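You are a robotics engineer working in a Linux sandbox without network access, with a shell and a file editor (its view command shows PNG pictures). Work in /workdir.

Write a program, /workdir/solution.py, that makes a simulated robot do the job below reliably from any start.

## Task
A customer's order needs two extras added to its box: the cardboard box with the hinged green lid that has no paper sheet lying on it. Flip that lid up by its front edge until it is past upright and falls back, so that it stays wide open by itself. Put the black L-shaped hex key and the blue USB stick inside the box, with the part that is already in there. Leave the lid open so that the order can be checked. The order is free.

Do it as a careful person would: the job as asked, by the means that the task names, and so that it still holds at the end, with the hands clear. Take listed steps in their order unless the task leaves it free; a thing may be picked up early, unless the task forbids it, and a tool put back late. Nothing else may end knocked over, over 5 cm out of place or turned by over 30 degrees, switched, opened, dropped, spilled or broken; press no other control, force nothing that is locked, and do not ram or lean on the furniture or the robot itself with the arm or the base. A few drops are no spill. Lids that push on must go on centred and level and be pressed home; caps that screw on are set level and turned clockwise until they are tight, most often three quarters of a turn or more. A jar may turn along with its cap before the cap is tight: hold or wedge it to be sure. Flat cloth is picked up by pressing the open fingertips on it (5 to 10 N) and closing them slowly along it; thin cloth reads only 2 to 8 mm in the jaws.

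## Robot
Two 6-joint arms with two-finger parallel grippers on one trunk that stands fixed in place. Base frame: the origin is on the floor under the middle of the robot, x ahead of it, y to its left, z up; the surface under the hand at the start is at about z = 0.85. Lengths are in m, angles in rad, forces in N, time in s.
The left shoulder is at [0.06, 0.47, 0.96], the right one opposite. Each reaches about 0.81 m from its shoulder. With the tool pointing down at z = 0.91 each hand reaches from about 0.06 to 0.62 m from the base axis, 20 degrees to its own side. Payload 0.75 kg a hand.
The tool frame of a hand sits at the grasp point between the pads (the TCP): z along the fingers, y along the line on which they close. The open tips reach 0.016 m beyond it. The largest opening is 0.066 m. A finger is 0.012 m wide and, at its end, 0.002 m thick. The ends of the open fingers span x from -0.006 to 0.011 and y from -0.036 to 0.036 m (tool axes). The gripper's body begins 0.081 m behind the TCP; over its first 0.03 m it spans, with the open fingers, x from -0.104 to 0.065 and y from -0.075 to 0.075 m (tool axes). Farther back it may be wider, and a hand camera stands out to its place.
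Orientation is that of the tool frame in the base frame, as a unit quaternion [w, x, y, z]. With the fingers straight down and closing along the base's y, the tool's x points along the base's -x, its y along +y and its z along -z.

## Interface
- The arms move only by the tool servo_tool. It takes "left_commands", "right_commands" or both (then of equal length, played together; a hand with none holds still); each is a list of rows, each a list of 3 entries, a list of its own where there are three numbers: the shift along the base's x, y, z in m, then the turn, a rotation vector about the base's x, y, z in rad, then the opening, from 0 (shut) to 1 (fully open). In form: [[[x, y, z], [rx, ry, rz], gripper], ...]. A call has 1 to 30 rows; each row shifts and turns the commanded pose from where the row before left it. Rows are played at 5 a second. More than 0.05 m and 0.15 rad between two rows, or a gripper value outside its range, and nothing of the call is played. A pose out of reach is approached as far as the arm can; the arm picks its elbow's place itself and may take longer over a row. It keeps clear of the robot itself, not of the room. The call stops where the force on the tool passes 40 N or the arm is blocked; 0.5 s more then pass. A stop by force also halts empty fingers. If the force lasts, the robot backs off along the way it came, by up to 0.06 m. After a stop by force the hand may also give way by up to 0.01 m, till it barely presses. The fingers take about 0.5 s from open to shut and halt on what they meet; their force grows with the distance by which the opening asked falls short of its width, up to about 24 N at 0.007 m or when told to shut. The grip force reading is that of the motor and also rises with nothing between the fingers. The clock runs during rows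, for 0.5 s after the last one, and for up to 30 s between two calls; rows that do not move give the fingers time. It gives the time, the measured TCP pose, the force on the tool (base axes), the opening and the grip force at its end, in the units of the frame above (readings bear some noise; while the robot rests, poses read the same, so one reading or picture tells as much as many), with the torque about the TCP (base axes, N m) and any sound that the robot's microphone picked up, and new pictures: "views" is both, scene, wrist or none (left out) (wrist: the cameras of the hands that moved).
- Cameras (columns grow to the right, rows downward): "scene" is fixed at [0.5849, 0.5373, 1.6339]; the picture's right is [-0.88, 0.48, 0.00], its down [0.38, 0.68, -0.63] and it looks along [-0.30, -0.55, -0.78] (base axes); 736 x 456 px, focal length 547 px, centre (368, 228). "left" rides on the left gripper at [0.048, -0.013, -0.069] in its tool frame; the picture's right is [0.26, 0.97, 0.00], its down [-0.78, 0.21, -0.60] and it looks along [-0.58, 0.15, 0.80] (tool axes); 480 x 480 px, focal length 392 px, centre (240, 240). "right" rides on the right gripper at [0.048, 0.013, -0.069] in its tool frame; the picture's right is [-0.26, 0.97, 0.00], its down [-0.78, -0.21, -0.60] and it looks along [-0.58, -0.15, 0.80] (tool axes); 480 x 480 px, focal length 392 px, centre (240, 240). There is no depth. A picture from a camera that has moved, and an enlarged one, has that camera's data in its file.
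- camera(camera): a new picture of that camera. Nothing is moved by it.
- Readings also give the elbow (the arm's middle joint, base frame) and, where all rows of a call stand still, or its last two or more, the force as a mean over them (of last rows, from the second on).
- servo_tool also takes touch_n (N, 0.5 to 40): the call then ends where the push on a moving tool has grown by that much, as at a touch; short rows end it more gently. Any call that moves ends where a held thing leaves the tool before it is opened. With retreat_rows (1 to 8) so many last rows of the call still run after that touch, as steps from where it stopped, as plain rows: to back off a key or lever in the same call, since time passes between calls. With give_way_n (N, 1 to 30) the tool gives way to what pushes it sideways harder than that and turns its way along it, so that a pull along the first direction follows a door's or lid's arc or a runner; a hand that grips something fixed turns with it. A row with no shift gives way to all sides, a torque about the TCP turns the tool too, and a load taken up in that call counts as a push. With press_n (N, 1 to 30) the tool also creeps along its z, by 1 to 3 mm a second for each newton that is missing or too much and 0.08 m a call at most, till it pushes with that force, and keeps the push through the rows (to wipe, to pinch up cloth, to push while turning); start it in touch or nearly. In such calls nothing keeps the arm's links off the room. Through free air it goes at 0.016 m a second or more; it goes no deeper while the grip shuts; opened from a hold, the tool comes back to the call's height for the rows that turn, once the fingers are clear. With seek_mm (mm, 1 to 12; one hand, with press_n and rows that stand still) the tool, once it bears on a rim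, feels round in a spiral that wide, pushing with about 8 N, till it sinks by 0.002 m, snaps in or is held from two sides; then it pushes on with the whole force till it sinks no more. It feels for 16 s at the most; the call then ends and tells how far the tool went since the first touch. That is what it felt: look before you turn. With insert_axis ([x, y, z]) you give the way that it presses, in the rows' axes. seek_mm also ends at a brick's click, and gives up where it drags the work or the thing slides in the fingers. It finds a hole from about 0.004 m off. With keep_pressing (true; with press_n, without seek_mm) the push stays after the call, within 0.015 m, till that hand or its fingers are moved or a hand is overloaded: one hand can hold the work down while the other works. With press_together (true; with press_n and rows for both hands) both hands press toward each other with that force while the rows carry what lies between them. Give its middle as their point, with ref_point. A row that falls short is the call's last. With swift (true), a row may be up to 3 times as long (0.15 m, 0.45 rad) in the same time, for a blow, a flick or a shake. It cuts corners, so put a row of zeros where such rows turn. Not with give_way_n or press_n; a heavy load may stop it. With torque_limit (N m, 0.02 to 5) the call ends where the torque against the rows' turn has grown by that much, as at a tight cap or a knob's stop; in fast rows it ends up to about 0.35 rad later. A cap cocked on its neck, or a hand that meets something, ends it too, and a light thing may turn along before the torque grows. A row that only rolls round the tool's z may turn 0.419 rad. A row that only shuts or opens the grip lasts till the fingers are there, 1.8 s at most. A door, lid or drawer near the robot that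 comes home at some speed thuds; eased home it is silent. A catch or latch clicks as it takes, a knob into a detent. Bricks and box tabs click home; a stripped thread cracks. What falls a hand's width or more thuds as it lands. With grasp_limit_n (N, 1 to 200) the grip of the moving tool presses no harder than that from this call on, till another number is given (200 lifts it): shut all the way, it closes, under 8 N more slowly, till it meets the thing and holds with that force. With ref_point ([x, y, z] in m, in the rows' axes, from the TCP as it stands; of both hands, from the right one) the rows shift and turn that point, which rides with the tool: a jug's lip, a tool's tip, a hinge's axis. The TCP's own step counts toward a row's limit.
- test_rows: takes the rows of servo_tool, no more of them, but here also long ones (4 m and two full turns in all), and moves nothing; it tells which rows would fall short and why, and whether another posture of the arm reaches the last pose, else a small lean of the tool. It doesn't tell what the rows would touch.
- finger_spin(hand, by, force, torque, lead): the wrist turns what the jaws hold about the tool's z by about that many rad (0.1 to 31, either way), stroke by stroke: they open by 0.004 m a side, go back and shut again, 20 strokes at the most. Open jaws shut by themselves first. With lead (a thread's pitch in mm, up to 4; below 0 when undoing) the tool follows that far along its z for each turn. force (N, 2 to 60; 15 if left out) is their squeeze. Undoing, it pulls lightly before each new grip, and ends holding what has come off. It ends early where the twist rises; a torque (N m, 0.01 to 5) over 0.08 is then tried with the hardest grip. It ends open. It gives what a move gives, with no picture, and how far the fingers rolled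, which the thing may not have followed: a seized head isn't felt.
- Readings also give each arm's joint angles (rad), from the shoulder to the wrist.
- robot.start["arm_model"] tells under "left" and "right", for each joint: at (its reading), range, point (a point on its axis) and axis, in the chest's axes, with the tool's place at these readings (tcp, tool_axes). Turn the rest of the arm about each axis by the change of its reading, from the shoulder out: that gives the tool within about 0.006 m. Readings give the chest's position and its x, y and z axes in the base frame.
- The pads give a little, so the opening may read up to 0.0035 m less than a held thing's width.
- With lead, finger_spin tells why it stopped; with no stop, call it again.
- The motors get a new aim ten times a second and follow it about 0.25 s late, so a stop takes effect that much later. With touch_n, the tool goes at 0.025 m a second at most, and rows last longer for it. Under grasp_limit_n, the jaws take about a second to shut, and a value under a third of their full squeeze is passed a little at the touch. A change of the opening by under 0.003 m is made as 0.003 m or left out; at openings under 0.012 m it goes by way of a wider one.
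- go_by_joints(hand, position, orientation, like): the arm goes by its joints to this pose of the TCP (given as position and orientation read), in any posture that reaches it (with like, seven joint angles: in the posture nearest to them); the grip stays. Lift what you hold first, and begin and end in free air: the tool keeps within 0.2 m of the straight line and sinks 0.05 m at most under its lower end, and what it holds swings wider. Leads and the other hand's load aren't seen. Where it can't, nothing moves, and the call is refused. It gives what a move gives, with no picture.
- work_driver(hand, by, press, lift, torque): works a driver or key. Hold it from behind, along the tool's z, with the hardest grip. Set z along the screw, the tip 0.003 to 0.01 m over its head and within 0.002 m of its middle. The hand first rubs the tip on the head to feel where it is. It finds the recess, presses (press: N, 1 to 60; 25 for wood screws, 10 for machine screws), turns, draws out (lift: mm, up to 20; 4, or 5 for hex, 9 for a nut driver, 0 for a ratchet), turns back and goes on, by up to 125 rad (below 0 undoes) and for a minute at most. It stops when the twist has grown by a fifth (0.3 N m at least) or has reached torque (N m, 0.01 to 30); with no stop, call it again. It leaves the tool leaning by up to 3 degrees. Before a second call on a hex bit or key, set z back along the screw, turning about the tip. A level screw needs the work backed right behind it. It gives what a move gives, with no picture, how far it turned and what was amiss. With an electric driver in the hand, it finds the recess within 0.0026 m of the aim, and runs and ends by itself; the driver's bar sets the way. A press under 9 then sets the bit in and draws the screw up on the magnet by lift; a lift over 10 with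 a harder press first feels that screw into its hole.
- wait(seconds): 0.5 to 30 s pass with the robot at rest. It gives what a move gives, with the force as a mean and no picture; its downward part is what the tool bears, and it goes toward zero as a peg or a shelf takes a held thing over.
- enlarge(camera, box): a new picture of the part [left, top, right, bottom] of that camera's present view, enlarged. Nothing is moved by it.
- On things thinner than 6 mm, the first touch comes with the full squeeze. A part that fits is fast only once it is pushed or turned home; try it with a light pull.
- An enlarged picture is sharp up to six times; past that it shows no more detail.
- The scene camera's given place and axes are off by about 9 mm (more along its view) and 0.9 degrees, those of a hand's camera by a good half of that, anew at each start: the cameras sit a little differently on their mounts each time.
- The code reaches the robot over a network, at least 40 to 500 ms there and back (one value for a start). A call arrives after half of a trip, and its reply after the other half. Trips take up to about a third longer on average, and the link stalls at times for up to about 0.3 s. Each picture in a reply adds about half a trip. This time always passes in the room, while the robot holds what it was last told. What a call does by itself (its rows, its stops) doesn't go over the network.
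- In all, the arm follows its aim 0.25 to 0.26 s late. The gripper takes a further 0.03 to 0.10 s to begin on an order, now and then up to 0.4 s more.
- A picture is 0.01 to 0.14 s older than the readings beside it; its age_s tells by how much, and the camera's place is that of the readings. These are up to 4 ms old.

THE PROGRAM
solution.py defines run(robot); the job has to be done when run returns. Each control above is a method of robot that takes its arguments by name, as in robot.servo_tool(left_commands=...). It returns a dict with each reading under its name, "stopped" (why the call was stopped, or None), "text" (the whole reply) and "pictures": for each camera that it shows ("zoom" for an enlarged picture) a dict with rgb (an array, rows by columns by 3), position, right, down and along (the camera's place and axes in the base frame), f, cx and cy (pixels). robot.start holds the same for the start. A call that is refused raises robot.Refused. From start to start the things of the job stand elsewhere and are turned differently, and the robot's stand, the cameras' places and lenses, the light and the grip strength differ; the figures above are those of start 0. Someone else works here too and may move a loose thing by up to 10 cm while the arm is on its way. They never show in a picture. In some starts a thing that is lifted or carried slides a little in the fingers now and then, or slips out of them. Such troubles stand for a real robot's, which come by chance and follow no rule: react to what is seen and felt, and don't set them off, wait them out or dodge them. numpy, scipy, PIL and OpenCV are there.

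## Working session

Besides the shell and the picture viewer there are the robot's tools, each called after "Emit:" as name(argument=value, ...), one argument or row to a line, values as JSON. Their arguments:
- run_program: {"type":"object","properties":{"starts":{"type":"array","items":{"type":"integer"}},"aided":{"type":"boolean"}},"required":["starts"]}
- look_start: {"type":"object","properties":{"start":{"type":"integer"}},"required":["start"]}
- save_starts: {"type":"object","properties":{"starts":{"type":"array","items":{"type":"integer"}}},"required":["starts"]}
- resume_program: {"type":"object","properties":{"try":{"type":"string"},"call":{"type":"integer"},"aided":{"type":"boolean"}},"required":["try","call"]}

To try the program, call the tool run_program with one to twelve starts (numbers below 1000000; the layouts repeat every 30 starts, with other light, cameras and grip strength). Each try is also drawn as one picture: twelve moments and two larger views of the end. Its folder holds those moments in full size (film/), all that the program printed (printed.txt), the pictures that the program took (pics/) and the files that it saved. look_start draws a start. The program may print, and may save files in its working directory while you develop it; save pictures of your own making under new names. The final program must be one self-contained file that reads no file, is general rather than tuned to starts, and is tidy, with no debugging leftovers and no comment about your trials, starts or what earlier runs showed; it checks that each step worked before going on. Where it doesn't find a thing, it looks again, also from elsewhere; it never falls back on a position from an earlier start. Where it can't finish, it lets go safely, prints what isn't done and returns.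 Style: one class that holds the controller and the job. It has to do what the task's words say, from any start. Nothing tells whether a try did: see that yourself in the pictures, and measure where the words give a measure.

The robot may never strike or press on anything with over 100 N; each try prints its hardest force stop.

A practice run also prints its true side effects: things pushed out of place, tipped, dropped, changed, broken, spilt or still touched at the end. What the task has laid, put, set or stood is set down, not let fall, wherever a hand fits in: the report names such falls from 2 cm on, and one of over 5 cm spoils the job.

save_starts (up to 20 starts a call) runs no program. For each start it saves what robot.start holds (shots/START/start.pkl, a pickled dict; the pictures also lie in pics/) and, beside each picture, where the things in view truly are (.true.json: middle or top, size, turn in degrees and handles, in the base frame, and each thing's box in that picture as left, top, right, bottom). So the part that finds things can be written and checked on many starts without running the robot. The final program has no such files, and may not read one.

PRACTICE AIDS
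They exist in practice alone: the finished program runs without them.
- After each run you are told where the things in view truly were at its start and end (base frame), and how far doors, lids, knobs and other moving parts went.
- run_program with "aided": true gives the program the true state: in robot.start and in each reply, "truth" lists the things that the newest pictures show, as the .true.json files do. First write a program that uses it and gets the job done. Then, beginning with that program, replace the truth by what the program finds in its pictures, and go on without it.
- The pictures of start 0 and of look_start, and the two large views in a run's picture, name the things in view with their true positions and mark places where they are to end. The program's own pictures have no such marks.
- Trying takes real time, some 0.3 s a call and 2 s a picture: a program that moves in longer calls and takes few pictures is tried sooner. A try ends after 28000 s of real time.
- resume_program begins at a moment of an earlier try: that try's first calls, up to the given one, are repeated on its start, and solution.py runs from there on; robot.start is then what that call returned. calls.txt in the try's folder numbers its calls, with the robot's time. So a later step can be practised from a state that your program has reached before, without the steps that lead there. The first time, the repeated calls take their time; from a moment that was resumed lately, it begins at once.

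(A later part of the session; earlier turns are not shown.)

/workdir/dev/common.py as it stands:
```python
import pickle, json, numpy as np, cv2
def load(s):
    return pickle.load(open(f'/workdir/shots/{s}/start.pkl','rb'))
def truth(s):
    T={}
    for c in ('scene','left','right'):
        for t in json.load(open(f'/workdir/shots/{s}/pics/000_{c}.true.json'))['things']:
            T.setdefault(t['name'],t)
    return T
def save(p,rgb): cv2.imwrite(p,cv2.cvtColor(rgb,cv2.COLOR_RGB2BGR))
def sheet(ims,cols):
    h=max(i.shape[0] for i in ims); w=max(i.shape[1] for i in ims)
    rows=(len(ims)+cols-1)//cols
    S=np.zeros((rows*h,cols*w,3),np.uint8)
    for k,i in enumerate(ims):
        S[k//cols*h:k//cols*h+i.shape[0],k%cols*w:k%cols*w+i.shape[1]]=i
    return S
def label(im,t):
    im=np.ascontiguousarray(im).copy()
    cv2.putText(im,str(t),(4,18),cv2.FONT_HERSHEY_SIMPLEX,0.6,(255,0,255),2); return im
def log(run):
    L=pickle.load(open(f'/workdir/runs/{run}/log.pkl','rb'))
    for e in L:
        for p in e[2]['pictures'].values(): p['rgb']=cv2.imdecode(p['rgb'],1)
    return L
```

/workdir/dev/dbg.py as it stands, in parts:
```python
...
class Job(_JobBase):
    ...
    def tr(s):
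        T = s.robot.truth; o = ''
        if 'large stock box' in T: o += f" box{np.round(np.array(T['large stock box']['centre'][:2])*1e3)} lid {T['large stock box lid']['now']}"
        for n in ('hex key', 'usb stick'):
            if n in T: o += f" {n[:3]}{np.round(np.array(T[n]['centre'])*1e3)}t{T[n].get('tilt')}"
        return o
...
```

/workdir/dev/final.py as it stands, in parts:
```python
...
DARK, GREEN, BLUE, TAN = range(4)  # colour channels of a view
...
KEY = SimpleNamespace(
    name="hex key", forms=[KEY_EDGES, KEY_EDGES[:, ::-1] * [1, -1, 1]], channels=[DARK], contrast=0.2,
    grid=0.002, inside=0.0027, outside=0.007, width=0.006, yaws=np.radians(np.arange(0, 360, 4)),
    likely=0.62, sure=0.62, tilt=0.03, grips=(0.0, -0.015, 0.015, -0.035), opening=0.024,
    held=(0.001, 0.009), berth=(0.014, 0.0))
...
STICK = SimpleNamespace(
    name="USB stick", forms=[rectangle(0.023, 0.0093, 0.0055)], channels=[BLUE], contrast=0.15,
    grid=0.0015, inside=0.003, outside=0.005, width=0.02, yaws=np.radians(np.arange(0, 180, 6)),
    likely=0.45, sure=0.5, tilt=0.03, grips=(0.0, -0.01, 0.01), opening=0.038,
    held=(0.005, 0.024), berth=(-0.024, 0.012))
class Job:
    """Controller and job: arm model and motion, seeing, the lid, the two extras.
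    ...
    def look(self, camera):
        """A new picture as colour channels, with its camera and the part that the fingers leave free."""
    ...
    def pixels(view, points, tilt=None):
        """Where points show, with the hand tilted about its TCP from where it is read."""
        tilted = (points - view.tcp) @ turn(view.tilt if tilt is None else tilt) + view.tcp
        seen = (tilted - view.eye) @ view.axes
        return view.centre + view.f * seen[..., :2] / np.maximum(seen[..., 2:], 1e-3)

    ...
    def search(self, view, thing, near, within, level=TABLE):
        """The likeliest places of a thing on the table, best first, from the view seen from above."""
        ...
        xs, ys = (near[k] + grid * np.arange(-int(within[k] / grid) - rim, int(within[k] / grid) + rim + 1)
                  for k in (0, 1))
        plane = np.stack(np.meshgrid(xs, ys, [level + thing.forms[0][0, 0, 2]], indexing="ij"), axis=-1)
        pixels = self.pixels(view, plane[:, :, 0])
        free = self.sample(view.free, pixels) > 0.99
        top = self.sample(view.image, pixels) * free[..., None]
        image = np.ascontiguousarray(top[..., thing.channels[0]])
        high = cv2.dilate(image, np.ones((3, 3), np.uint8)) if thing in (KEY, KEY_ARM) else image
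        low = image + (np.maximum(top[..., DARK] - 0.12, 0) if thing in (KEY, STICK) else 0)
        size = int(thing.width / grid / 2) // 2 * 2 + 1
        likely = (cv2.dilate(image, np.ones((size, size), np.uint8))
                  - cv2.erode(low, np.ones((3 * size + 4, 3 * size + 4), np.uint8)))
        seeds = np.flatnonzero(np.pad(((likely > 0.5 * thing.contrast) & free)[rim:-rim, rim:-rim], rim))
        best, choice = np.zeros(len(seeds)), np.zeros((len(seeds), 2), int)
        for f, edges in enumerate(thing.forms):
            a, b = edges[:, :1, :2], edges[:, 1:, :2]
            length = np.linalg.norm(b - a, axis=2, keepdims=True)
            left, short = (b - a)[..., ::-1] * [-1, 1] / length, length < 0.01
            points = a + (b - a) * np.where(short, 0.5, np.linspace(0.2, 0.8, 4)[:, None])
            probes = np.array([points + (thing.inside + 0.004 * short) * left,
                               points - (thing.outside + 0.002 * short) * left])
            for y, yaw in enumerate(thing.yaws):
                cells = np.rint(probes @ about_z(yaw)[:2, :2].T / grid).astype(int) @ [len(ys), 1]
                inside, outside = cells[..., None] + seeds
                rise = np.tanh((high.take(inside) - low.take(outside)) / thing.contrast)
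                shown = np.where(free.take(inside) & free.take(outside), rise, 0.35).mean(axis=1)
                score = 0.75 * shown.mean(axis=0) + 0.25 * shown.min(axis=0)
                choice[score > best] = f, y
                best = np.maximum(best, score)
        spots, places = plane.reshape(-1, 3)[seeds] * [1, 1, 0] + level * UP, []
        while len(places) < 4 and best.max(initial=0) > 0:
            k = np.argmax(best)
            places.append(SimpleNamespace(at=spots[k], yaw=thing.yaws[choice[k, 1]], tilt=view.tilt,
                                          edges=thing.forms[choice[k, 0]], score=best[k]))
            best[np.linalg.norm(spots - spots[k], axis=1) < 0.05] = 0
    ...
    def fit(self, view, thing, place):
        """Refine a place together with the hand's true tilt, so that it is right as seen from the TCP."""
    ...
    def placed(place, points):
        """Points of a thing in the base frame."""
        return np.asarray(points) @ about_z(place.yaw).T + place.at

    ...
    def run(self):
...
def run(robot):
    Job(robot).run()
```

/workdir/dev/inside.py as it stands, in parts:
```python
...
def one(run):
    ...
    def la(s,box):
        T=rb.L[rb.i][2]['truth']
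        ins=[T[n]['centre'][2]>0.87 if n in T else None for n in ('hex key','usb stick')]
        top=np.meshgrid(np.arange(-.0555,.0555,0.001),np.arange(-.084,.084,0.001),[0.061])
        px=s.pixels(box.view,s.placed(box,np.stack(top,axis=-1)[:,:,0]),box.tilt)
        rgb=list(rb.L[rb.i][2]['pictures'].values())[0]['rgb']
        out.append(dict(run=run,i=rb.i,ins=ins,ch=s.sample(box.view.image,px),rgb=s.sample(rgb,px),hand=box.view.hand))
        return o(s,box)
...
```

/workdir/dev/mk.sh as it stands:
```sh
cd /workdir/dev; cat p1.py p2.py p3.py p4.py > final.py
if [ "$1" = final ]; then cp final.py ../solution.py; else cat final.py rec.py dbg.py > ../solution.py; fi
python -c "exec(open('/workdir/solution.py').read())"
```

View /workdir/v/a.png

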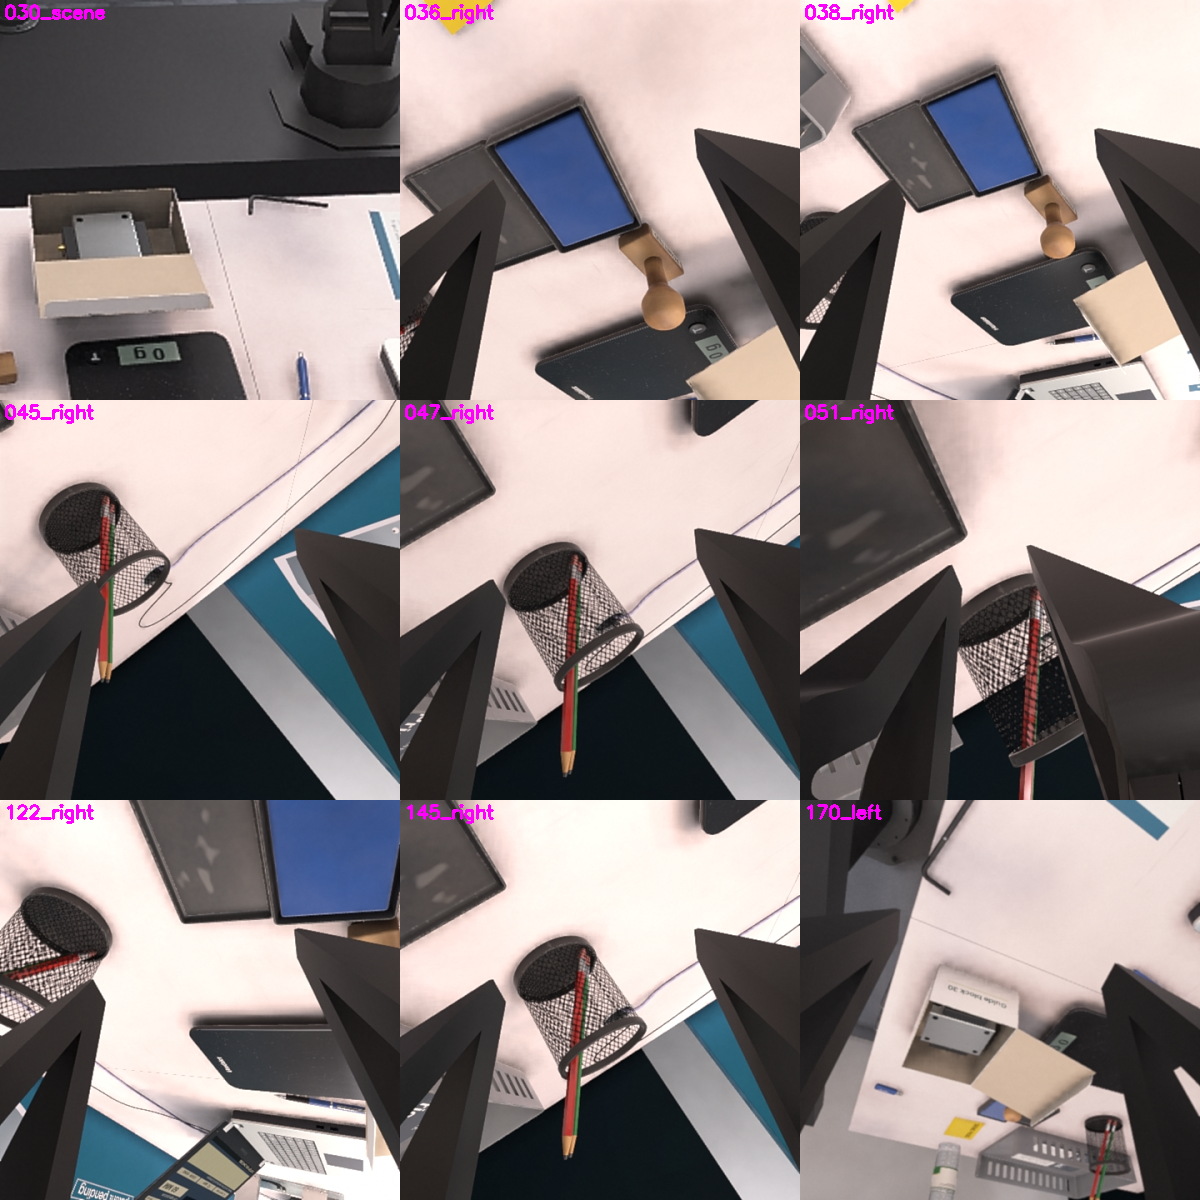

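```bash
cd /workdir/dev; cat ../runs/020_start106/pics/045_right.json; echo; cat > re106.py <<'E'
import json,cv2,numpy as np,sys
from common import *
ns={}; exec(open('/workdir/dev/final.py').read(),ns); globals().update({k:v for k,v in ns.items() if not k.startswith('__')})
np.set_printoptions(precision=1,suppress=True)
P='/workdir/runs/020_start106/pics/'
L=log('021_start106')
class RB:
    start=L[0][2]; name=None
    def camera(s,camera):
        d=json.load(open(P+s.name+'.json')); d['rgb']=np.ascontiguousarray(cv2.imread(P+s.name+'.png')[...,::-1]); s.rgb=d['rgb']
        return {'pictures':{camera:d}}
rb=RB(); J=Job(rb)
def view(n): rb.name=n; return J.look(n.split('_')[1])
for n in ('001_left','002_right','007_left','032_right','036_right'): view(n)
J.arms['right'].tilt=np.radians([0.5,1.5,0])
def f(p): return 'None' if p is None else f'{np.round(p.at*1e3)} yaw {np.degrees(p.yaw):.0f} s{p.score:.2f} h{getattr(p,"hidden","-")}'
def draw(im,v,p,c):
    for a,b in J.pixels(v,J.placed(p,p.edges),p.tilt): cv2.line(im,tuple(np.int32(a)),tuple(np.int32(b)),c,1)
if __name__=='__main__':
    J.box=SimpleNamespace(at=np.array([.37,.095,.85]))
    ims=[]
    for n in ('030_scene','040_scene','067_scene','164_scene'):
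        v=view(n); print(n,[f(p) for p in J.search(v,KEY,(0.39,0.095),(0.21,0.47))])
    for n in ('036_right','038_right','042_right','045_right','047_right','118_right','120_right','122_right','135_right'):
        v=view(n); im=rb.rgb.copy(); print(n,'tcp',np.round(v.tcp*1e3))
        near=v.tcp+v.tool[:,0]*-0.04
        for p in J.search(v,KEY,near,(0.15,0.15)):
            q=J.fit(v,KEY,p); print('   ',f(p),'->',f(q)); draw(im,v,q,(255,0,0) if q.score>0.6 else (0,200,0))
        ims.append(label(cv2.resize(im,(400,400),interpolation=cv2.INTER_AREA),n))
    save('/workdir/v/a.png',sheet(ims,3))
E
python re106.py
```

```text
{"position": [0.5182, -0.0883, 1.0785], "right": [0.0602, 0.8094, 0.5842], "down": [0.2803, -0.5755, 0.7682], "along": [0.958, 0.1176, -0.2615], "f": 392.3, "cx": 240.0, "cy": 240.0, "age_s": 0.03}
030_scene ['[ 510. -159.  850.] yaw 260 s0.81 h-', '[ 546. -195.  850.] yaw 172 s0.61 h-', '[290. 313. 850.] yaw 256 s0.57 h-', '[554. -93. 850.] yaw 180 s0.54 h-']
040_scene ['[ 510. -159.  850.] yaw 260 s0.81 h-', '[ 546. -195.  850.] yaw 172 s0.61 h-', '[290. 313. 850.] yaw 256 s0.57 h-', '[554. -93. 850.] yaw 180 s0.54 h-']
067_scene ['[ 510. -159.  850.] yaw 260 s0.82 h-', '[ 546. -195.  850.] yaw 172 s0.61 h-', '[290. 313. 850.] yaw 256 s0.57 h-', '[554. -93. 850.] yaw 180 s0.54 h-']
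164_scene ['[ 510. -159.  850.] yaw 260 s0.82 h-', '[ 546. -195.  850.] yaw 172 s0.60 h-', '[290. 313. 850.] yaw 256 s0.57 h-', '[554. -93. 850.] yaw 180 s0.55 h-']
036_right tcp [ 505. -193.  983.]
    [ 522. -148.  850.] yaw 276 s0.65 h- -> [ 526. -138.  831.] yaw 270 s0.34 h0
    [610. -80. 850.] yaw 348 s0.53 h- -> [610. -81. 852.] yaw 353 s0.16 h3
    [556. -72. 850.] yaw 176 s0.51 h- -> [558. -70. 847.] yaw 178 s0.44 h0
    [ 590. -148.  850.] yaw 272 s0.50 h- -> [ 597. -143.  839.] yaw 269 s0.36 h0
038_right tcp [ 502. -206. 1045.]
    [557. -73. 850.] yaw 176 s0.58 h- -> [560. -71. 847.] yaw 176 s0.45 h0
    [ 555. -183.  850.] yaw 172 s0.55 h- -> [ 559. -176.  836.] yaw 179 s0.31 h0
    [627. -81. 850.] yaw 352 s0.52 h- -> [629. -83. 852.] yaw 357 s0.34 h3
    [ 521. -109.  850.] yaw 84 s0.48 h- -> [ 523. -102.  841.] yaw 89 s0.39 h0
042_right tcp [ 496. -191.  985.]
    [558. -72. 850.] yaw 176 s0.74 h- -> [559. -71. 847.] yaw 177 s0.45 h0
    [ 522. -148.  850.] yaw 276 s0.67 h- -> [ 528. -139.  831.] yaw 270 s0.35 h0
    [610. -78. 850.] yaw 352 s0.53 h- -> [609. -82. 853.] yaw 353 s0.16 h3
    [ 590. -148.  850.] yaw 272 s0.45 h- -> [ 596. -144.  841.] yaw 269 s0.39 h0
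045_right tcp [ 600.  -77. 1055.]
    [ 673. -100.  850.] yaw 120 s0.39 h- -> [ 671. -100.  850.] yaw 111 s-0.00 h1
    [777. -58. 850.] yaw 172 s0.25 h- -> [765. -56. 849.] yaw 177 s0.15 h0
    [ 767. -138.  850.] yaw 288 s0.11 h- -> [ 763. -139.  850.] yaw 289 s0.08 h3
047_right tcp [611. -81. 979.]
    [ 664. -143.  850.] yaw 260 s0.41 h- -> [ 646. -145.  871.] yaw 270 s0.42 h3
    [686.  45. 850.] yaw 60 s0.39 h- -> [687.  36. 849.] yaw 55 s0.00 h1
    [ 610. -103.  850.] yaw 104 s0.36 h- -> [ 608. -104.  850.] yaw 104 s-0.14 h3
    [792. -55. 850.] yaw 192 s0.25 h- -> [795. -54. 850.] yaw 189 s0.15 h0
118_right tcp [ 566. -101.  985.]
    [591. -83. 850.] yaw 180 s0.53 h- -> [599. -83. 836.] yaw 179 s0.29 h3
    [ 597. -143.  850.] yaw 268 s0.42 h- -> [ 597. -140.  849.] yaw 269 s0.63 h3
    [ 665. -181.  850.] yaw 260 s0.37 h- -> [ 661. -176.  855.] yaw 269 s0.16 h2
    [617.  43. 850.] yaw 72 s0.37 h- -> [617.  42. 850.] yaw 72 s-0.15 h3
120_right tcp [ 599. -188. 1044.]
    [ 590. -117.  850.] yaw 96 s0.64 h- -> [ 592. -107.  837.] yaw 89 s0.42 h1
    [540. -49. 850.] yaw 276 s0.61 h- -> [545. -49. 850.] yaw 276 s0.30 h1
    [634. -89. 850.] yaw 348 s0.50 h- -> [630. -92. 852.] yaw 357 s0.32 h0
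    [ 538. -117.  850.] yaw 84 s0.49 h- -> [ 557. -119.  851.] yaw 88 s0.29 h1
122_right tcp [ 587. -162.  991.]
    [559. -83. 850.] yaw 180 s0.61 h- -> [556. -81. 851.] yaw 179 s0.39 h2
    [ 589. -123.  850.] yaw 96 s0.57 h- -> [ 595. -111.  836.] yaw 89 s0.35 h1
    [515. -55. 850.] yaw 244 s0.44 h- -> [505. -50. 850.] yaw 248 s0.70 h5
    [ 527. -147.  850.] yaw 132 s0.44 h- -> [ 530. -147.  850.] yaw 141 s0.04 h2
135_right tcp [490. -82. 993.]
    [566. -80. 850.] yaw 184 s0.66 h- -> [575. -75. 837.] yaw 180 s0.38 h0
    [ 528. -114.  850.] yaw 84 s0.59 h- -> [ 541. -109.  833.] yaw 89 s0.38 h1
    [ 602. -116.  850.] yaw 92 s0.56 h- -> [ 601. -114.  849.] yaw 89 s0.42 h1
    [524. -50. 850.] yaw 288 s0.48 h- -> [532. -40. 839.] yaw 282 s0.29 h0
```

View /workdir/v/a.png

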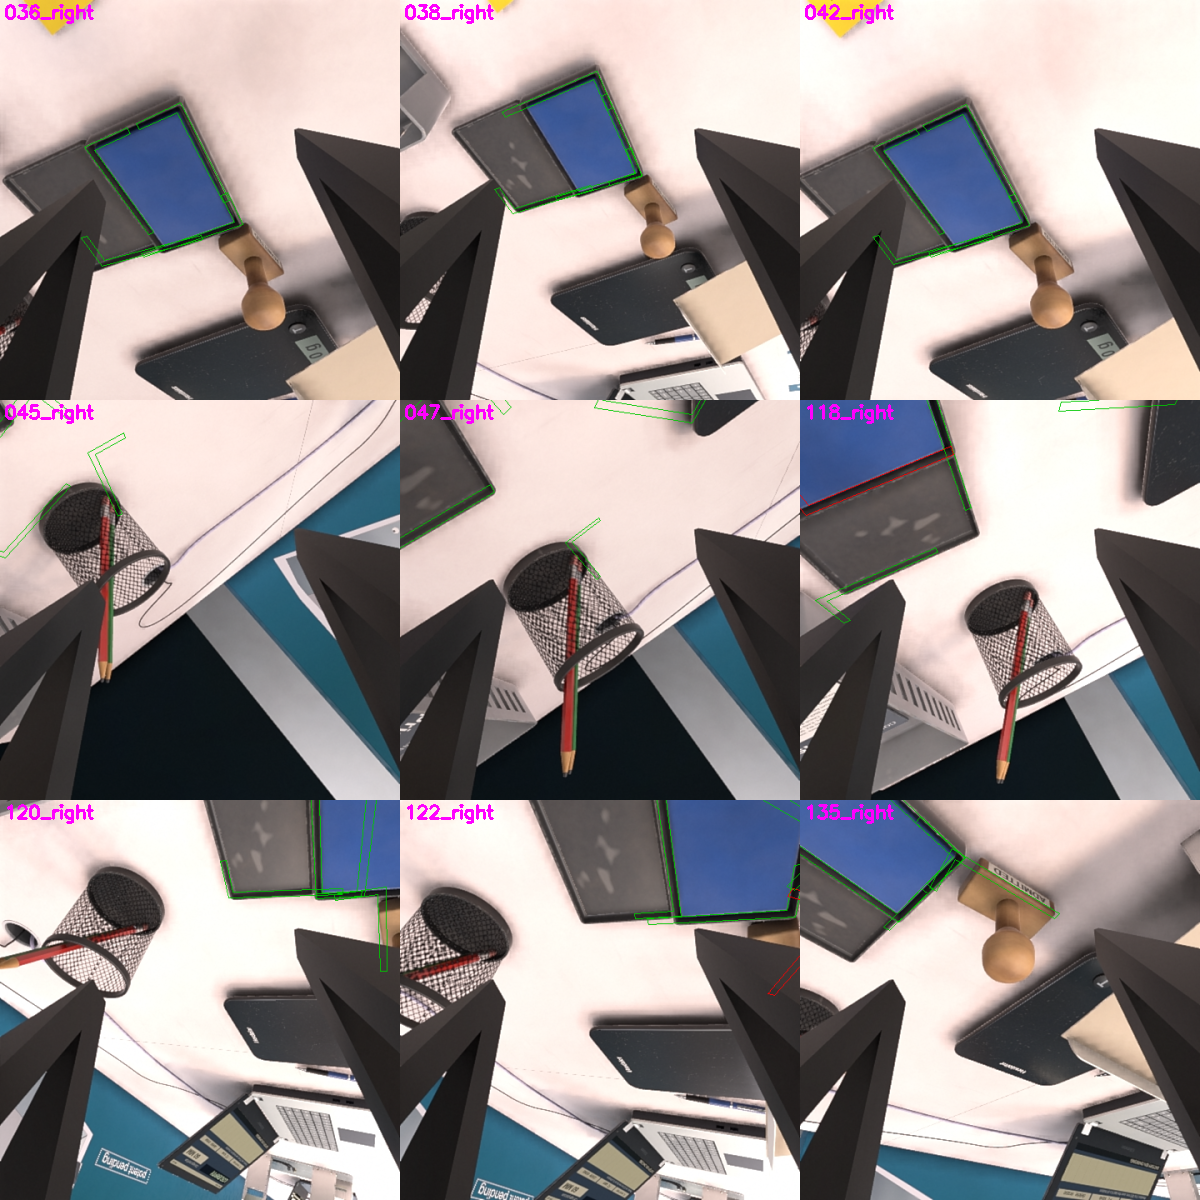

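Emit:
save_starts(
  starts=[200,201,202,203,204,205,206,207,208,209,210,211,212,213,214,215,216,217,218,219],
)

```text
shots/200: start.pkl, pics/000_scene.true.json, pics/000_right.true.json, pics/000_left.true.json
shots/201: start.pkl, pics/000_scene.true.json, pics/000_right.true.json, pics/000_left.true.json
shots/202: start.pkl, pics/000_scene.true.json, pics/000_right.true.json, pics/000_left.true.json
shots/203: start.pkl, pics/000_scene.true.json, pics/000_right.true.json, pics/000_left.true.json
shots/204: start.pkl, pics/000_scene.true.json, pics/000_right.true.json, pics/000_left.true.json
shots/205: start.pkl, pics/000_scene.true.json, pics/000_right.true.json, pics/000_left.true.json
shots/206: start.pkl, pics/000_scene.true.json, pics/000_right.true.json, pics/000_left.true.json
shots/207: start.pkl, pics/000_scene.true.json, pics/000_right.true.json, pics/000_left.true.json
shots/208: start.pkl, pics/000_scene.true.json, pics/000_right.true.json, pics/000_left.true.json
shots/209: start.pkl, pics/000_scene.true.json, pics/000_right.true.json, pics/000_left.true.json
shots/210: start.pkl, pics/000_scene.true.json, pics/000_right.true.json, pics/000_left.true.json
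shots/211: start.pkl, pics/000_scene.true.json, pics/000_right.true.json, pics/000_left.true.json
shots/212: start.pkl, pics/000_scene.true.json, pics/000_right.true.json, pics/000_left.true.json
shots/213: start.pkl, pics/000_scene.true.json, pics/000_right.true.json, pics/000_left.true.json
shots/214: start.pkl, pics/000_scene.true.json, pics/000_right.true.json, pics/000_left.true.json
shots/215: start.pkl, pics/000_scene.true.json, pics/000_right.true.json, pics/000_left.true.json
shots/216: start.pkl, pics/000_scene.true.json, pics/000_right.true.json, pics/000_left.true.json
shots/217: start.pkl, pics/000_scene.true.json, pics/000_right.true.json, pics/000_left.true.json
shots/218: start.pkl, pics/000_scene.true.json, pics/000_right.true.json, pics/000_left.true.json
shots/219: start.pkl, pics/000_scene.true.json, pics/000_right.true.json, pics/000_left.true.json
```

Emit:
save_starts(
  starts=[220,221,222,223,224,225,226,227,228,229,230,231,232,233,234,235,236,237,238,239],
)

```text
shots/220: start.pkl, pics/000_scene.true.json, pics/000_right.true.json, pics/000_left.true.json
shots/221: start.pkl, pics/000_scene.true.json, pics/000_right.true.json, pics/000_left.true.json
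shots/222: start.pkl, pics/000_scene.true.json, pics/000_right.true.json, pics/000_left.true.json
shots/223: start.pkl, pics/000_scene.true.json, pics/000_right.true.json, pics/000_left.true.json
shots/224: start.pkl, pics/000_scene.true.json, pics/000_right.true.json, pics/000_left.true.json
shots/225: start.pkl, pics/000_scene.true.json, pics/000_right.true.json, pics/000_left.true.json
shots/226: start.pkl, pics/000_scene.true.json, pics/000_right.true.json, pics/000_left.true.json
shots/227: start.pkl, pics/000_scene.true.json, pics/000_right.true.json, pics/000_left.true.json
shots/228: start.pkl, pics/000_scene.true.json, pics/000_right.true.json, pics/000_left.true.json
shots/229: start.pkl, pics/000_scene.true.json, pics/000_right.true.json, pics/000_left.true.json
shots/230: start.pkl, pics/000_scene.true.json, pics/000_right.true.json, pics/000_left.true.json
shots/231: start.pkl, pics/000_scene.true.json, pics/000_right.true.json, pics/000_left.true.json
shots/232: start.pkl, pics/000_scene.true.json, pics/000_right.true.json, pics/000_left.true.json
shots/233: start.pkl, pics/000_scene.true.json, pics/000_right.true.json, pics/000_left.true.json
shots/234: start.pkl, pics/000_scene.true.json, pics/000_right.true.json, pics/000_left.true.json
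shots/235: start.pkl, pics/000_scene.true.json, pics/000_right.true.json, pics/000_left.true.json
shots/236: start.pkl, pics/000_scene.true.json, pics/000_right.true.json, pics/000_left.true.json
shots/237: start.pkl, pics/000_scene.true.json, pics/000_right.true.json, pics/000_left.true.json
shots/238: start.pkl, pics/000_scene.true.json, pics/000_right.true.json, pics/000_left.true.json
shots/239: start.pkl, pics/000_scene.true.json, pics/000_right.true.json, pics/000_left.true.json
```

Emit:
save_starts(
  starts=[240,241,242,243,244,245,246,247,248,249,250,251,252,253,254,255,256,257,258,259],
)

```text
shots/240: start.pkl, pics/000_scene.true.json, pics/000_right.true.json, pics/000_left.true.json
shots/241: start.pkl, pics/000_scene.true.json, pics/000_right.true.json, pics/000_left.true.json
shots/242: start.pkl, pics/000_scene.true.json, pics/000_right.true.json, pics/000_left.true.json
shots/243: start.pkl, pics/000_scene.true.json, pics/000_right.true.json, pics/000_left.true.json
shots/244: start.pkl, pics/000_scene.true.json, pics/000_right.true.json, pics/000_left.true.json
shots/245: start.pkl, pics/000_scene.true.json, pics/000_right.true.json, pics/000_left.true.json
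shots/246: start.pkl, pics/000_scene.true.json, pics/000_right.true.json, pics/000_left.true.json
shots/247: start.pkl, pics/000_scene.true.json, pics/000_right.true.json, pics/000_left.true.json
shots/248: start.pkl, pics/000_scene.true.json, pics/000_right.true.json, pics/000_left.true.json
shots/249: start.pkl, pics/000_scene.true.json, pics/000_right.true.json, pics/000_left.true.json
shots/250: start.pkl, pics/000_scene.true.json, pics/000_right.true.json, pics/000_left.true.json
shots/251: start.pkl, pics/000_scene.true.json, pics/000_right.true.json, pics/000_left.true.json
shots/252: start.pkl, pics/000_scene.true.json, pics/000_right.true.json, pics/000_left.true.json
shots/253: start.pkl, pics/000_scene.true.json, pics/000_right.true.json, pics/000_left.true.json
shots/254: start.pkl, pics/000_scene.true.json, pics/000_right.true.json, pics/000_left.true.json
shots/255: start.pkl, pics/000_scene.true.json, pics/000_right.true.json, pics/000_left.true.json
shots/256: start.pkl, pics/000_scene.true.json, pics/000_right.true.json, pics/000_left.true.json
shots/257: start.pkl, pics/000_scene.true.json, pics/000_right.true.json, pics/000_left.true.json
shots/258: start.pkl, pics/000_scene.true.json, pics/000_right.true.json, pics/000_left.true.json
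shots/259: start.pkl, pics/000_scene.true.json, pics/000_right.true.json, pics/000_left.true.json
```

```bash
cd /workdir; ls shots | wc -l; ls shots | sort -n | tr '\n' ' '; python -c "
import json;d=json.load(open('shots/200/pics/000_scene.true.json'));print([t for t in d['things'] if 'key' ==t['name'][-3:] and 'hex' in t['name']])"
```

```text
100
0 1 2 3 4 5 6 7 8 9 10 11 12 13 14 15 16 17 18 19 20 21 22 23 24 25 26 27 28 29 30 31 32 33 34 35 36 37 38 39 200 201 202 203 204 205 206 207 208 209 210 211 212 213 214 215 216 217 218 219 220 221 222 223 224 225 226 227 228 229 230 231 232 233 234 235 236 237 238 239 240 241 242 243 244 245 246 247 248 249 250 251 252 253 254 255 256 257 258 259 [{'name': 'hex key', 'centre': [0.372, 0.199, 0.852], 'size': [0.095, 0.036, 0.005], 'yaw': -20.0, 'tilt': 0, 'foot_top_z': [0.85, 0.855], 'handles': [[0.358, 0.188, 0.852]], 'box': [175, 344, 209, 390]}]
```

```bash
cd /workdir/dev; cat > scenes.py <<'E'
"""scene pictures with the true places"""
import glob,json,pickle,cv2,numpy as np
from common import *
D=[]
lay={}
for s in sorted(int(d.split('/')[-1]) for d in glob.glob('/workdir/shots/*')):
    T=truth(s)
    for n,t in T.items():
        if n in('hex key','usb stick','large stock box'): lay.setdefault(s%30,{}).setdefault(n,t['centre'])
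for s in sorted(int(d.split('/')[-1]) for d in glob.glob('/workdir/shots/*')):
    vis={t['name'] for t in json.load(open(f'/workdir/shots/{s}/pics/000_scene.true.json'))['things']}
    D.append(dict(name=f's{s}',pic=load(s)['pictures']['scene'],T=lay[s%30],vis=vis))
for d in sorted(glob.glob('/workdir/runs/01[3-9]*')+glob.glob('/workdir/runs/020*')):
    s=int(d.split('start')[-1]); P=sorted(p for p in glob.glob(d+'/pics/*_scene.png') if int(p.split('/')[-1][:3])>20)
    if not P: continue
    pic=json.load(open(P[0][:-3]+'json')); pic['rgb']=np.ascontiguousarray(cv2.imread(P[0])[...,::-1])
    D.append(dict(name=f'r{s}',pic=pic,T=lay[s%30],vis={'hex key','usb stick'}))
pickle.dump(D,open('/workdir/v/scenes.pkl','wb')); print(len(D))
E
python scenes.py
cat > ev.py <<'E'
import sys,pickle,numpy as np
from multiprocessing import Pool
D=pickle.load(open('/workdir/v/scenes.pkl','rb'))
src=open('/workdir/dev/final.py').read()
LOW='low = image + (np.maximum(top[..., DARK] - 0.12, 0) if thing in (KEY, STICK) else 0)'
RISE='rise = np.tanh((high.take(inside) - low.take(outside)) / thing.contrast)'
SC='score = 0.75 * shown.mean(axis=0) + 0.25 * shown.min(axis=0)'
B='low = image + (np.maximum(top[..., DARK] - 0.12, 0) if thing in (KEY, STICK) else 0) + (thing is KEY) * top[..., BLUE]'
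B2='low = image + (np.maximum(top[..., DARK] - 0.12, 0) if thing in (KEY, STICK) else 0) + 2*(thing is KEY) * top[..., BLUE]'
V={'now':{},'blue':{LOW:B},'blue2':{LOW:B2},'blue+mean':{LOW:B,SC:'score = shown.mean(axis=0)'},
   'blue+clip':{LOW:B,RISE:RISE+'.clip(-0.2)'},'blue+clip+mean':{LOW:B,RISE:RISE+'.clip(-0.2)',SC:'score = shown.mean(axis=0)'}}
def ev(a):
    vn,tn=a; s=src
    for k,v in V[vn].items(): assert k in s; s=s.replace(k,v)
    ns={}; exec(s,ns); J=ns['Job'].__new__(ns['Job']); out=[]
    for d in D:
        J.robot=ns['SimpleNamespace'](camera=lambda camera:{'pictures':{'scene':d['pic']}})
        n={'KEY':'hex key','STICK':'usb stick'}[tn]
        P=J.search(J.look('scene'),ns[tn],(0.39,d['T']['large stock box'][1]),(0.21,0.47))
        c=np.array(d['T'][n][:2]); near=[np.linalg.norm(p.at[:2]-c)<0.055 for p in P]
        t=max([p.score for p,k in zip(P,near) if k],default=0); f=max([(p.score,tuple(np.round(p.at[:2]-d['T']['large stock box'][:2],2))) for p,k in zip(P,near) if not k],default=(0,()))
        out.append((d['name'],n in d['vis'],t,f))
    return vn,tn,out
if __name__=='__main__':
    with Pool(2) as p: R=p.map(ev,[(v,'KEY') for v in V]+[('now','STICK')],1)
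    pickle.dump(R,open('/workdir/v/ev.pkl','wb'))
    for vn,tn,o in R:
        print(vn,tn,'wrong first',sum(f[0]>t for _,v,t,f in o if v),'of',sum(v for _,v,_,_ in o),'| true pct',np.round(np.percentile([t for _,v,t,f in o if v],[5,10,25,50]),2),'| false top',[(n,round(f[0],2),tuple(map(float,f[1]))) for n,v,t,f in sorted(o,key=lambda x:-x[3][0])[:5]], 'false 90%',np.round(np.percentile([f[0] for _,v,t,f in o],90),2))
E
time python ev.py
```

```text
157
now KEY wrong first 9 of 157 | true pct [0.6  0.93 0.96 0.98] | false top [('r3', np.float64(0.89), (0.16, -0.25)), ('s3', np.float64(0.88), (0.16, -0.25)), ('r104', np.float64(0.87), (0.16, -0.25)), ('s213', np.float64(0.87), (0.13, -0.25)), ('s248', np.float64(0.86), (0.16, -0.22))] false 90% 0.83
blue KEY wrong first 8 of 157 | true pct [0.59 0.92 0.96 0.98] | false top [('s10', np.float64(0.84), (0.27, 0.36)), ('r10', np.float64(0.84), (0.27, 0.36)), ('s242', np.float64(0.79), (0.26, 0.39)), ('s39', np.float64(0.75), (0.26, 0.37)), ('s31', np.float64(0.75), (0.08, 0.32))] false 90% 0.65
blue2 KEY wrong first 8 of 157 | true pct [0.59 0.91 0.96 0.98] | false top [('s10', np.float64(0.84), (0.27, 0.36)), ('r10', np.float64(0.84), (0.27, 0.36)), ('s242', np.float64(0.79), (0.26, 0.39)), ('s39', np.float64(0.75), (0.26, 0.37)), ('r109', np.float64(0.74), (0.17, -0.01))] false 90% 0.64
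blue+mean KEY wrong first 3 of 157 | true pct [0.76 0.94 0.96 0.98] | false top [('s10', np.float64(0.86), (0.27, 0.36)), ('r10', np.float64(0.86), (0.27, 0.36)), ('r109', np.float64(0.83), (0.17, -0.01)), ('s242', np.float64(0.83), (0.26, 0.39)), ('r105', np.float64(0.83), (0.11, 0.05))] false 90% 0.74
blue+clip KEY wrong first 6 of 157 | true pct [0.7  0.92 0.96 0.98] | false top [('s10', np.float64(0.84), (0.27, 0.36)), ('r10', np.float64(0.84), (0.27, 0.36)), ('r109', np.float64(0.82), (0.17, -0.01)), ('s242', np.float64(0.79), (0.26, 0.39)), ('s39', np.float64(0.75), (0.26, 0.37))] false 90% 0.68
blue+clip+mean KEY wrong first 2 of 157 | true pct [0.81 0.94 0.96 0.98] | false top [('r109', np.float64(0.87), (0.17, -0.01)), ('s10', np.float64(0.86), (0.27, 0.36)), ('r10', np.float64(0.86), (0.27, 0.36)), ('s249', np.float64(0.83), (0.08, 0.29)), ('s242', np.float64(0.83), (0.26, 0.39))] false 90% 0.77
now STICK wrong first 3 of 157 | true pct [0.65 0.71 0.77 0.83] | false top [('r21', np.float64(0.67), (0.18, 0.18)), ('s21', np.float64(0.67), (0.18, 0.18)), ('s217', np.float64(0.6), (0.18, 0.18)), ('r18', np.float64(0.52), (0.19, 0.18)), ('s18', np.float64(0.52), (0.19, 0.18))] false 90% 0.44
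real	3m5.196s
user	5m55.123s
sys	0m8.948s
```

```bash
cd /workdir/dev; python - <<'E'
import pickle,numpy as np
R=pickle.load(open('/workdir/v/ev.pkl','rb'))
for vn,tn,o in R:
    print(vn,tn,[(n,round(float(t),2),round(float(f[0]),2),tuple(map(float,f[1]))) for n,v,t,f in o if f[0]>t-0.03 or t<0.62*(tn=='KEY')+0.45*(tn!='KEY')])
E
```

```text
now KEY [('s19', 0.0, 0.65, (0.01, 0.45)), ('s22', 0.6, 0.51, (0.21, 0.18)), ('s39', 0.66, 0.75, (0.26, 0.37)), ('s229', 0.0, 0.58, (0.16, -0.25)), ('s256', 0.49, 0.56, (-0.01, 0.33)), ('s259', 0.0, 0.55, (0.14, 0.02)), ('r19', 0.0, 0.67, (0.01, 0.45)), ('r19', 0.0, 0.67, (0.01, 0.45)), ('r106', 0.58, 0.76, (0.15, -0.26)), ('r109', 0.0, 0.85, (0.16, -0.2))]
blue KEY [('s19', 0.0, 0.59, (0.01, 0.45)), ('s22', 0.6, 0.48, (0.21, 0.18)), ('s39', 0.66, 0.75, (0.26, 0.37)), ('s229', 0.0, 0.52, (0.23, 0.28)), ('s256', 0.48, 0.56, (-0.01, 0.33)), ('s259', 0.48, 0.55, (0.14, 0.02)), ('r19', 0.0, 0.6, (0.01, 0.45)), ('r19', 0.0, 0.61, (0.01, 0.45)), ('r106', 0.57, 0.55, (0.2, -0.39)), ('r109', 0.0, 0.74, (0.17, -0.01))]
blue2 KEY [('s19', 0.0, 0.55, (0.24, 0.15)), ('s22', 0.6, 0.45, (0.21, 0.18)), ('s39', 0.66, 0.75, (0.26, 0.37)), ('s229', 0.0, 0.52, (0.23, 0.28)), ('s256', 0.48, 0.55, (-0.01, 0.33)), ('s259', 0.48, 0.55, (0.14, 0.02)), ('r19', 0.0, 0.55, (0.24, 0.15)), ('r19', 0.0, 0.55, (0.24, 0.15)), ('r106', 0.56, 0.54, (0.2, -0.39)), ('r109', 0.0, 0.74, (0.17, -0.01))]
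blue+mean KEY [('s19', 0.0, 0.68, (0.01, 0.46)), ('s39', 0.79, 0.78, (0.26, 0.37)), ('s256', 0.61, 0.64, (-0.11, 0.15)), ('r19', 0.72, 0.7, (0.01, 0.46)), ('r19', 0.7, 0.7, (0.01, 0.46)), ('r109', 0.67, 0.83, (0.17, -0.01))]
blue+clip KEY [('s19', 0.0, 0.61, (0.01, 0.45)), ('s39', 0.73, 0.75, (0.26, 0.37)), ('s229', 0.0, 0.52, (0.23, 0.28)), ('s256', 0.58, 0.56, (-0.01, 0.33)), ('s259', 0.56, 0.55, (0.14, 0.02)), ('r19', 0.61, 0.63, (0.01, 0.45)), ('r19', 0.6, 0.63, (0.01, 0.45)), ('r109', 0.0, 0.82, (0.17, -0.01))]
blue+clip+mean KEY [('s19', 0.0, 0.7, (0.06, 0.45)), ('r109', 0.75, 0.87, (0.17, -0.01))]
now STICK [('s18', 0.24, 0.52, (0.19, 0.18)), ('s230', 0.36, 0.02, (0.16, -0.29)), ('r18', 0.0, 0.52, (0.19, 0.18)), ('r46', 0.25, 0.34, (0.22, 0.18)), ('r55', 0.24, 0.05, (0.18, -0.27))]
```

```bash
cd /workdir/dev; echo "final places with hidden edges:"; grep -E "> pick" ../runs/01[3-9]*/dbg.txt ../runs/021*/dbg.txt | grep -oE "(hex key|USB stick).* h [0-9]" | awk '{print $1, $NF}' | sort | uniq -c
echo "partial spots:"; grep -E "spot \(view, (hex|USB)" ../runs/01[3-9]*/dbg.txt | grep -E "h [1-9]>  *$" | sed -E 's/.*runs\/([^\/]*)\/dbg.txt:(\[[0-9]*) .*view, (...).*-> (.*)/\1 \2 \3 \4/' | cut -c1-120
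echo "scores of picked:";  grep -E "> pick" ../runs/01[3-9]*/dbg.txt | sed -E 's/.*(hex key|USB stick).* s ([0-9.]*) h.*/\1 \2/' | sort -k1,1 -k3n | awk '{a[$1]=a[$1]" "$3} END{for(k in a) print k, substr(a[k],1,50)}'
python - <<'E'
import re
p='/workdir/dev/p3.py'; s=open(p).read()
s=s.replace("""        low = image + (np.maximum(top[..., DARK] - 0.12, 0) if thing in (KEY, STICK) else 0)
""","""        low = image + np.maximum(top[..., DARK] - 0.12, 0) * (thing in (KEY, STICK)) + top[..., BLUE] * (thing is KEY)
""")
open(p,'w').write(s)
E
bash mk.sh final; cp /tmp/clean.py ../solution.py
cat > neg.py <<'E'
"""false fits of the extras in hand views"""
import sys,numpy as np,glob,pickle,cv2
from common import *
from multiprocessing import Pool
ns={}; exec(open('/workdir/dev/final.py').read(),ns)
def one(run):
    L=log(run); st=ns['SimpleNamespace'](start=L[0][2]); J=ns['Job'](st); out=[]; k=0
    for i,e in enumerate(L):
        if e[0]=='servo_tool': J.state.update(e[2])
        if e[0]!='camera' or e[1]['camera']=='scene': continue
        st.camera=lambda camera:e[2]; c=e[1]['camera']; v=J.look(c); v.tilt=np.radians([0.5,1.5,0])
        if v.tcp[2]<0.96 or v.gap<0.06: continue
        k+=1
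        if (k+len(run)+int(run[-1]))%3: continue
        for tn,n in (('KEY','hex key'),('STICK','usb stick')):
            th=ns[tn]; T=e[2]['truth'].get(n)
            for p in J.search(v,th,(0.46,np.clip(v.tcp[1],-0.2,0.3)),(0.26,0.3))[:3]:
                if p.score<0.37 or (T and np.linalg.norm(p.at[:2]-T['centre'][:2])<0.07): continue
                if T and T['centre'][2]>0.87 and np.linalg.norm(p.at[:2]-T['centre'][:2])<0.12: continue
                q=J.fit(v,th,p)
                if q.score>0.4:
                    im=e[2]['pictures'][c]['rgb'].copy()
                    for a,b in J.pixels(v,J.placed(q,q.edges),q.tilt): cv2.line(im,tuple(np.int32(a)),tuple(np.int32(b)),(255,0,0),1)
                    out.append((tn,run,i,p.score,q.score,int(q.hidden),q.at,np.linalg.norm((q.at-v.tcp)[:2]),im))
    return out
if __name__=='__main__':
    runs=[d.split('/')[-1] for a in sys.argv[1:] for d in sorted(glob.glob('/workdir/runs/'+a+'*')) if glob.glob(d+'/log.pkl')]
    with Pool(2) as p: R=sum(p.map(one,runs,1),[])
    pickle.dump(R,open('/workdir/v/neg.pkl','wb'))
    for tn in ('KEY','STICK'):
        for r in sorted([r for r in R if r[0]==tn],key=lambda r:-r[4])[:14]: print(tn,r[1],r[2],f'rough {r[3]:.2f} fit {r[4]:.2f} h{r[5]}',np.round(r[6]*1e3),f'd {r[7]:.2f}')
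E
time timeout 560 python neg.py 017 018 019 021
```

```text
final places with hidden edges:
     52 USB 0
     62 hex 0
      3 hex 1
partial spots:
014_start1 [30 hex <[439.3 302.9 850.2] yaw 23 tilt [ 1.4 -2.1] s 0.86 h 1>  
015_start6 [44 hex <[344.1 239.2 850.5] yaw 334 tilt [ 1.4 -1.2] s 0.86 h 1>  
015_start9 [29 hex <[316.4 354.5 846.2] yaw 346 tilt [-1.   0.3] s 0.87 h 1>  
016_start11 [42 hex <[351.  324.4 850.8] yaw 171 tilt [ 1.2 -2.2] s 0.83 h 3>  
016_start12 [30 hex <[384.8 259.2 852.9] yaw 190 tilt [ 2.3 -3.7] s 0.75 h 1>  
016_start14 [46 hex <[299.6 282.4 848.1] yaw 231 tilt [-0.7 -1.7] s 0.81 h 1>  
016_start16 [112 USB <[ 366.8 -137.3  850. ] yaw 162 tilt [-0.2  2.4] s 0.61 h 2>  
017_start22 [29 hex <[319.8 311.4 846.8] yaw 225 tilt [-4.6  5.7] s 0.89 h 1>  
017_start22 [33 hex <[319.9 312.7 847.2] yaw 225 tilt [-4.6  5.8] s 0.89 h 1>  
017_start22 [47 hex <[382.4 249.8 849.7] yaw 203 tilt [-5.3  5. ] s 0.89 h 1>  
017_start24 [31 hex <[397.8 163.8 850.7] yaw 287 tilt [-0.9 -1.6] s 0.88 h 1>  
018_start26 [30 hex <[429.9 235.4 849. ] yaw 349 tilt [-1.3  0.2] s 0.88 h 1>  
018_start27 [75 USB <[ 428.2 -106.3  850.2] yaw 26 tilt [-1.1 -2.2] s 0.65 h 2>  
018_start29 [42 hex <[393.3 278.1 849.5] yaw 93 tilt [-2.3  2.3] s 0.80 h 1>  
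018_start52 [29 hex <[318.5 310.5 848.7] yaw 226 tilt [-4.4  6.1] s 0.90 h 1>  
018_start52 [31 hex <[314.8 313.5 848.8] yaw 226 tilt [-4.6  5.8] s 0.91 h 1>  
018_start52 [33 hex <[316.9 310.8 848.6] yaw 226 tilt [-4.4  6. ] s 0.90 h 1>  
018_start52 [45 hex <[317.2 311.5 849.3] yaw 226 tilt [-4.4  6.1] s 0.90 h 1>  
018_start52 [47 hex <[314.2 314.4 849.5] yaw 227 tilt [-4.4  6.1] s 0.91 h 1>  
019_start71 [42 hex <[351.1 300.2 847.9] yaw 166 tilt [ 1.6 -1.4] s 0.80 h 3>  
019_start82 [29 hex <[318.1 312.7 848.5] yaw 225 tilt [-3.9  5.4] s 0.90 h 1>  
019_start82 [33 hex <[320.  310.7 848.2] yaw 226 tilt [-4.2  5.2] s 0.90 h 1>  
019_start87 [48 hex <[378.8 189.7 852.1] yaw 209 tilt [ 3.5 -0.8] s 0.84 h 1>  
scores of picked:
hex  0.86 0.89 0.90 0.90 0.90 0.91 0.91 0.91 0.91 0.91
USB  0.71 0.71 0.71 0.73 0.73 0.74 0.75 0.75 0.75 0.75
KEY 017_start19 1 rough 0.68 fit 0.83 h2 [536. 317. 852.] d 0.33
KEY 018_start29 1 rough 0.72 fit 0.80 h2 [567. 342. 852.] d 0.31
KEY 019_start62 30 rough 0.79 fit 0.78 h1 [649. 388. 849.] d 0.37
KEY 019_start87 50 rough 0.84 fit 0.73 h1 [611. 395. 852.] d 0.35
KEY 018_start39 1 rough 0.89 fit 0.72 h1 [649. 446. 851.] d 0.37
KEY 018_start46 9 rough 0.56 fit 0.71 h4 [586. 243. 852.] d 0.36
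KEY 017_start23 72 rough 0.50 fit 0.70 h3 [438. 396. 852.] d 0.16
KEY 017_start21 7 rough 0.60 fit 0.68 h3 [520. 158. 852.] d 0.29
KEY 019_start87 44 rough 0.46 fit 0.68 h2 [398.  92. 850.] d 0.36
KEY 017_start16 1 rough 0.77 fit 0.67 h2 [642. 484. 851.] d 0.45
KEY 019_start87 32 rough 0.46 fit 0.67 h2 [398.  92. 851.] d 0.36
KEY 019_start87 50 rough 0.74 fit 0.67 h0 [645. 359. 853.] d 0.35
KEY 019_start62 30 rough 0.83 fit 0.66 h0 [609. 420. 852.] d 0.35
KEY 018_start39 1 rough 0.80 fit 0.66 h2 [588. 478. 850.] d 0.34
STICK 017_start21 61 rough 0.40 fit 0.73 h3 [541. 176. 850.] d 0.26
STICK 018_start29 9 rough 0.42 fit 0.61 h0 [644. 235. 850.] d 0.43
STICK 018_start55 31 rough 0.48 fit 0.61 h2 [542. 219. 850.] d 0.25
STICK 017_start23 9 rough 0.38 fit 0.59 h1 [569. 267. 851.] d 0.41
STICK 019_start82 65 rough 0.39 fit 0.57 h0 [291.  62. 846.] d 0.34
STICK 018_start46 9 rough 0.43 fit 0.57 h0 [553. 244. 852.] d 0.33
STICK 017_start24 7 rough 0.44 fit 0.56 h1 [575. 188. 848.] d 0.36
STICK 018_start39 9 rough 0.40 fit 0.53 h1 [546. 263. 851.] d 0.37
STICK 019_start87 13 rough 0.40 fit 0.49 h1 [492. 205. 849.] d 0.29
STICK 019_start69 9 rough 0.41 fit 0.47 h1 [564. 271. 850.] d 0.39
STICK 018_start26 9 rough 0.38 fit 0.45 h1 [624. 169. 850.] d 0.40
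real	0m51.611s
user	1m37.711s
sys	0m0.990s
```

```bash
cd /workdir/dev; python - <<'E'
import pickle,cv2,numpy as np
from common import *
R=pickle.load(open('/workdir/v/neg.pkl','rb')); ims=[]
for tn,n in (('KEY',13),('STICK',7)):
    for r in sorted([r for r in R if r[0]==tn],key=lambda r:-r[4])[:n]:
        m=(r[8]==[255,0,0]).all(2); ys,xs=np.nonzero(m); cx,cy=np.clip([xs.mean(),ys.mean()],100,380).astype(int)
        ims.append(label(cv2.resize(r[8][cy-100:cy+100,cx-100:cx+100],(240,240)),f'{tn[0]} {r[4]:.2f} h{r[5]} d{r[7]:.2f}'))
save('/workdir/v/a.png',sheet(ims,5))
E
```

```text
(no output)
```

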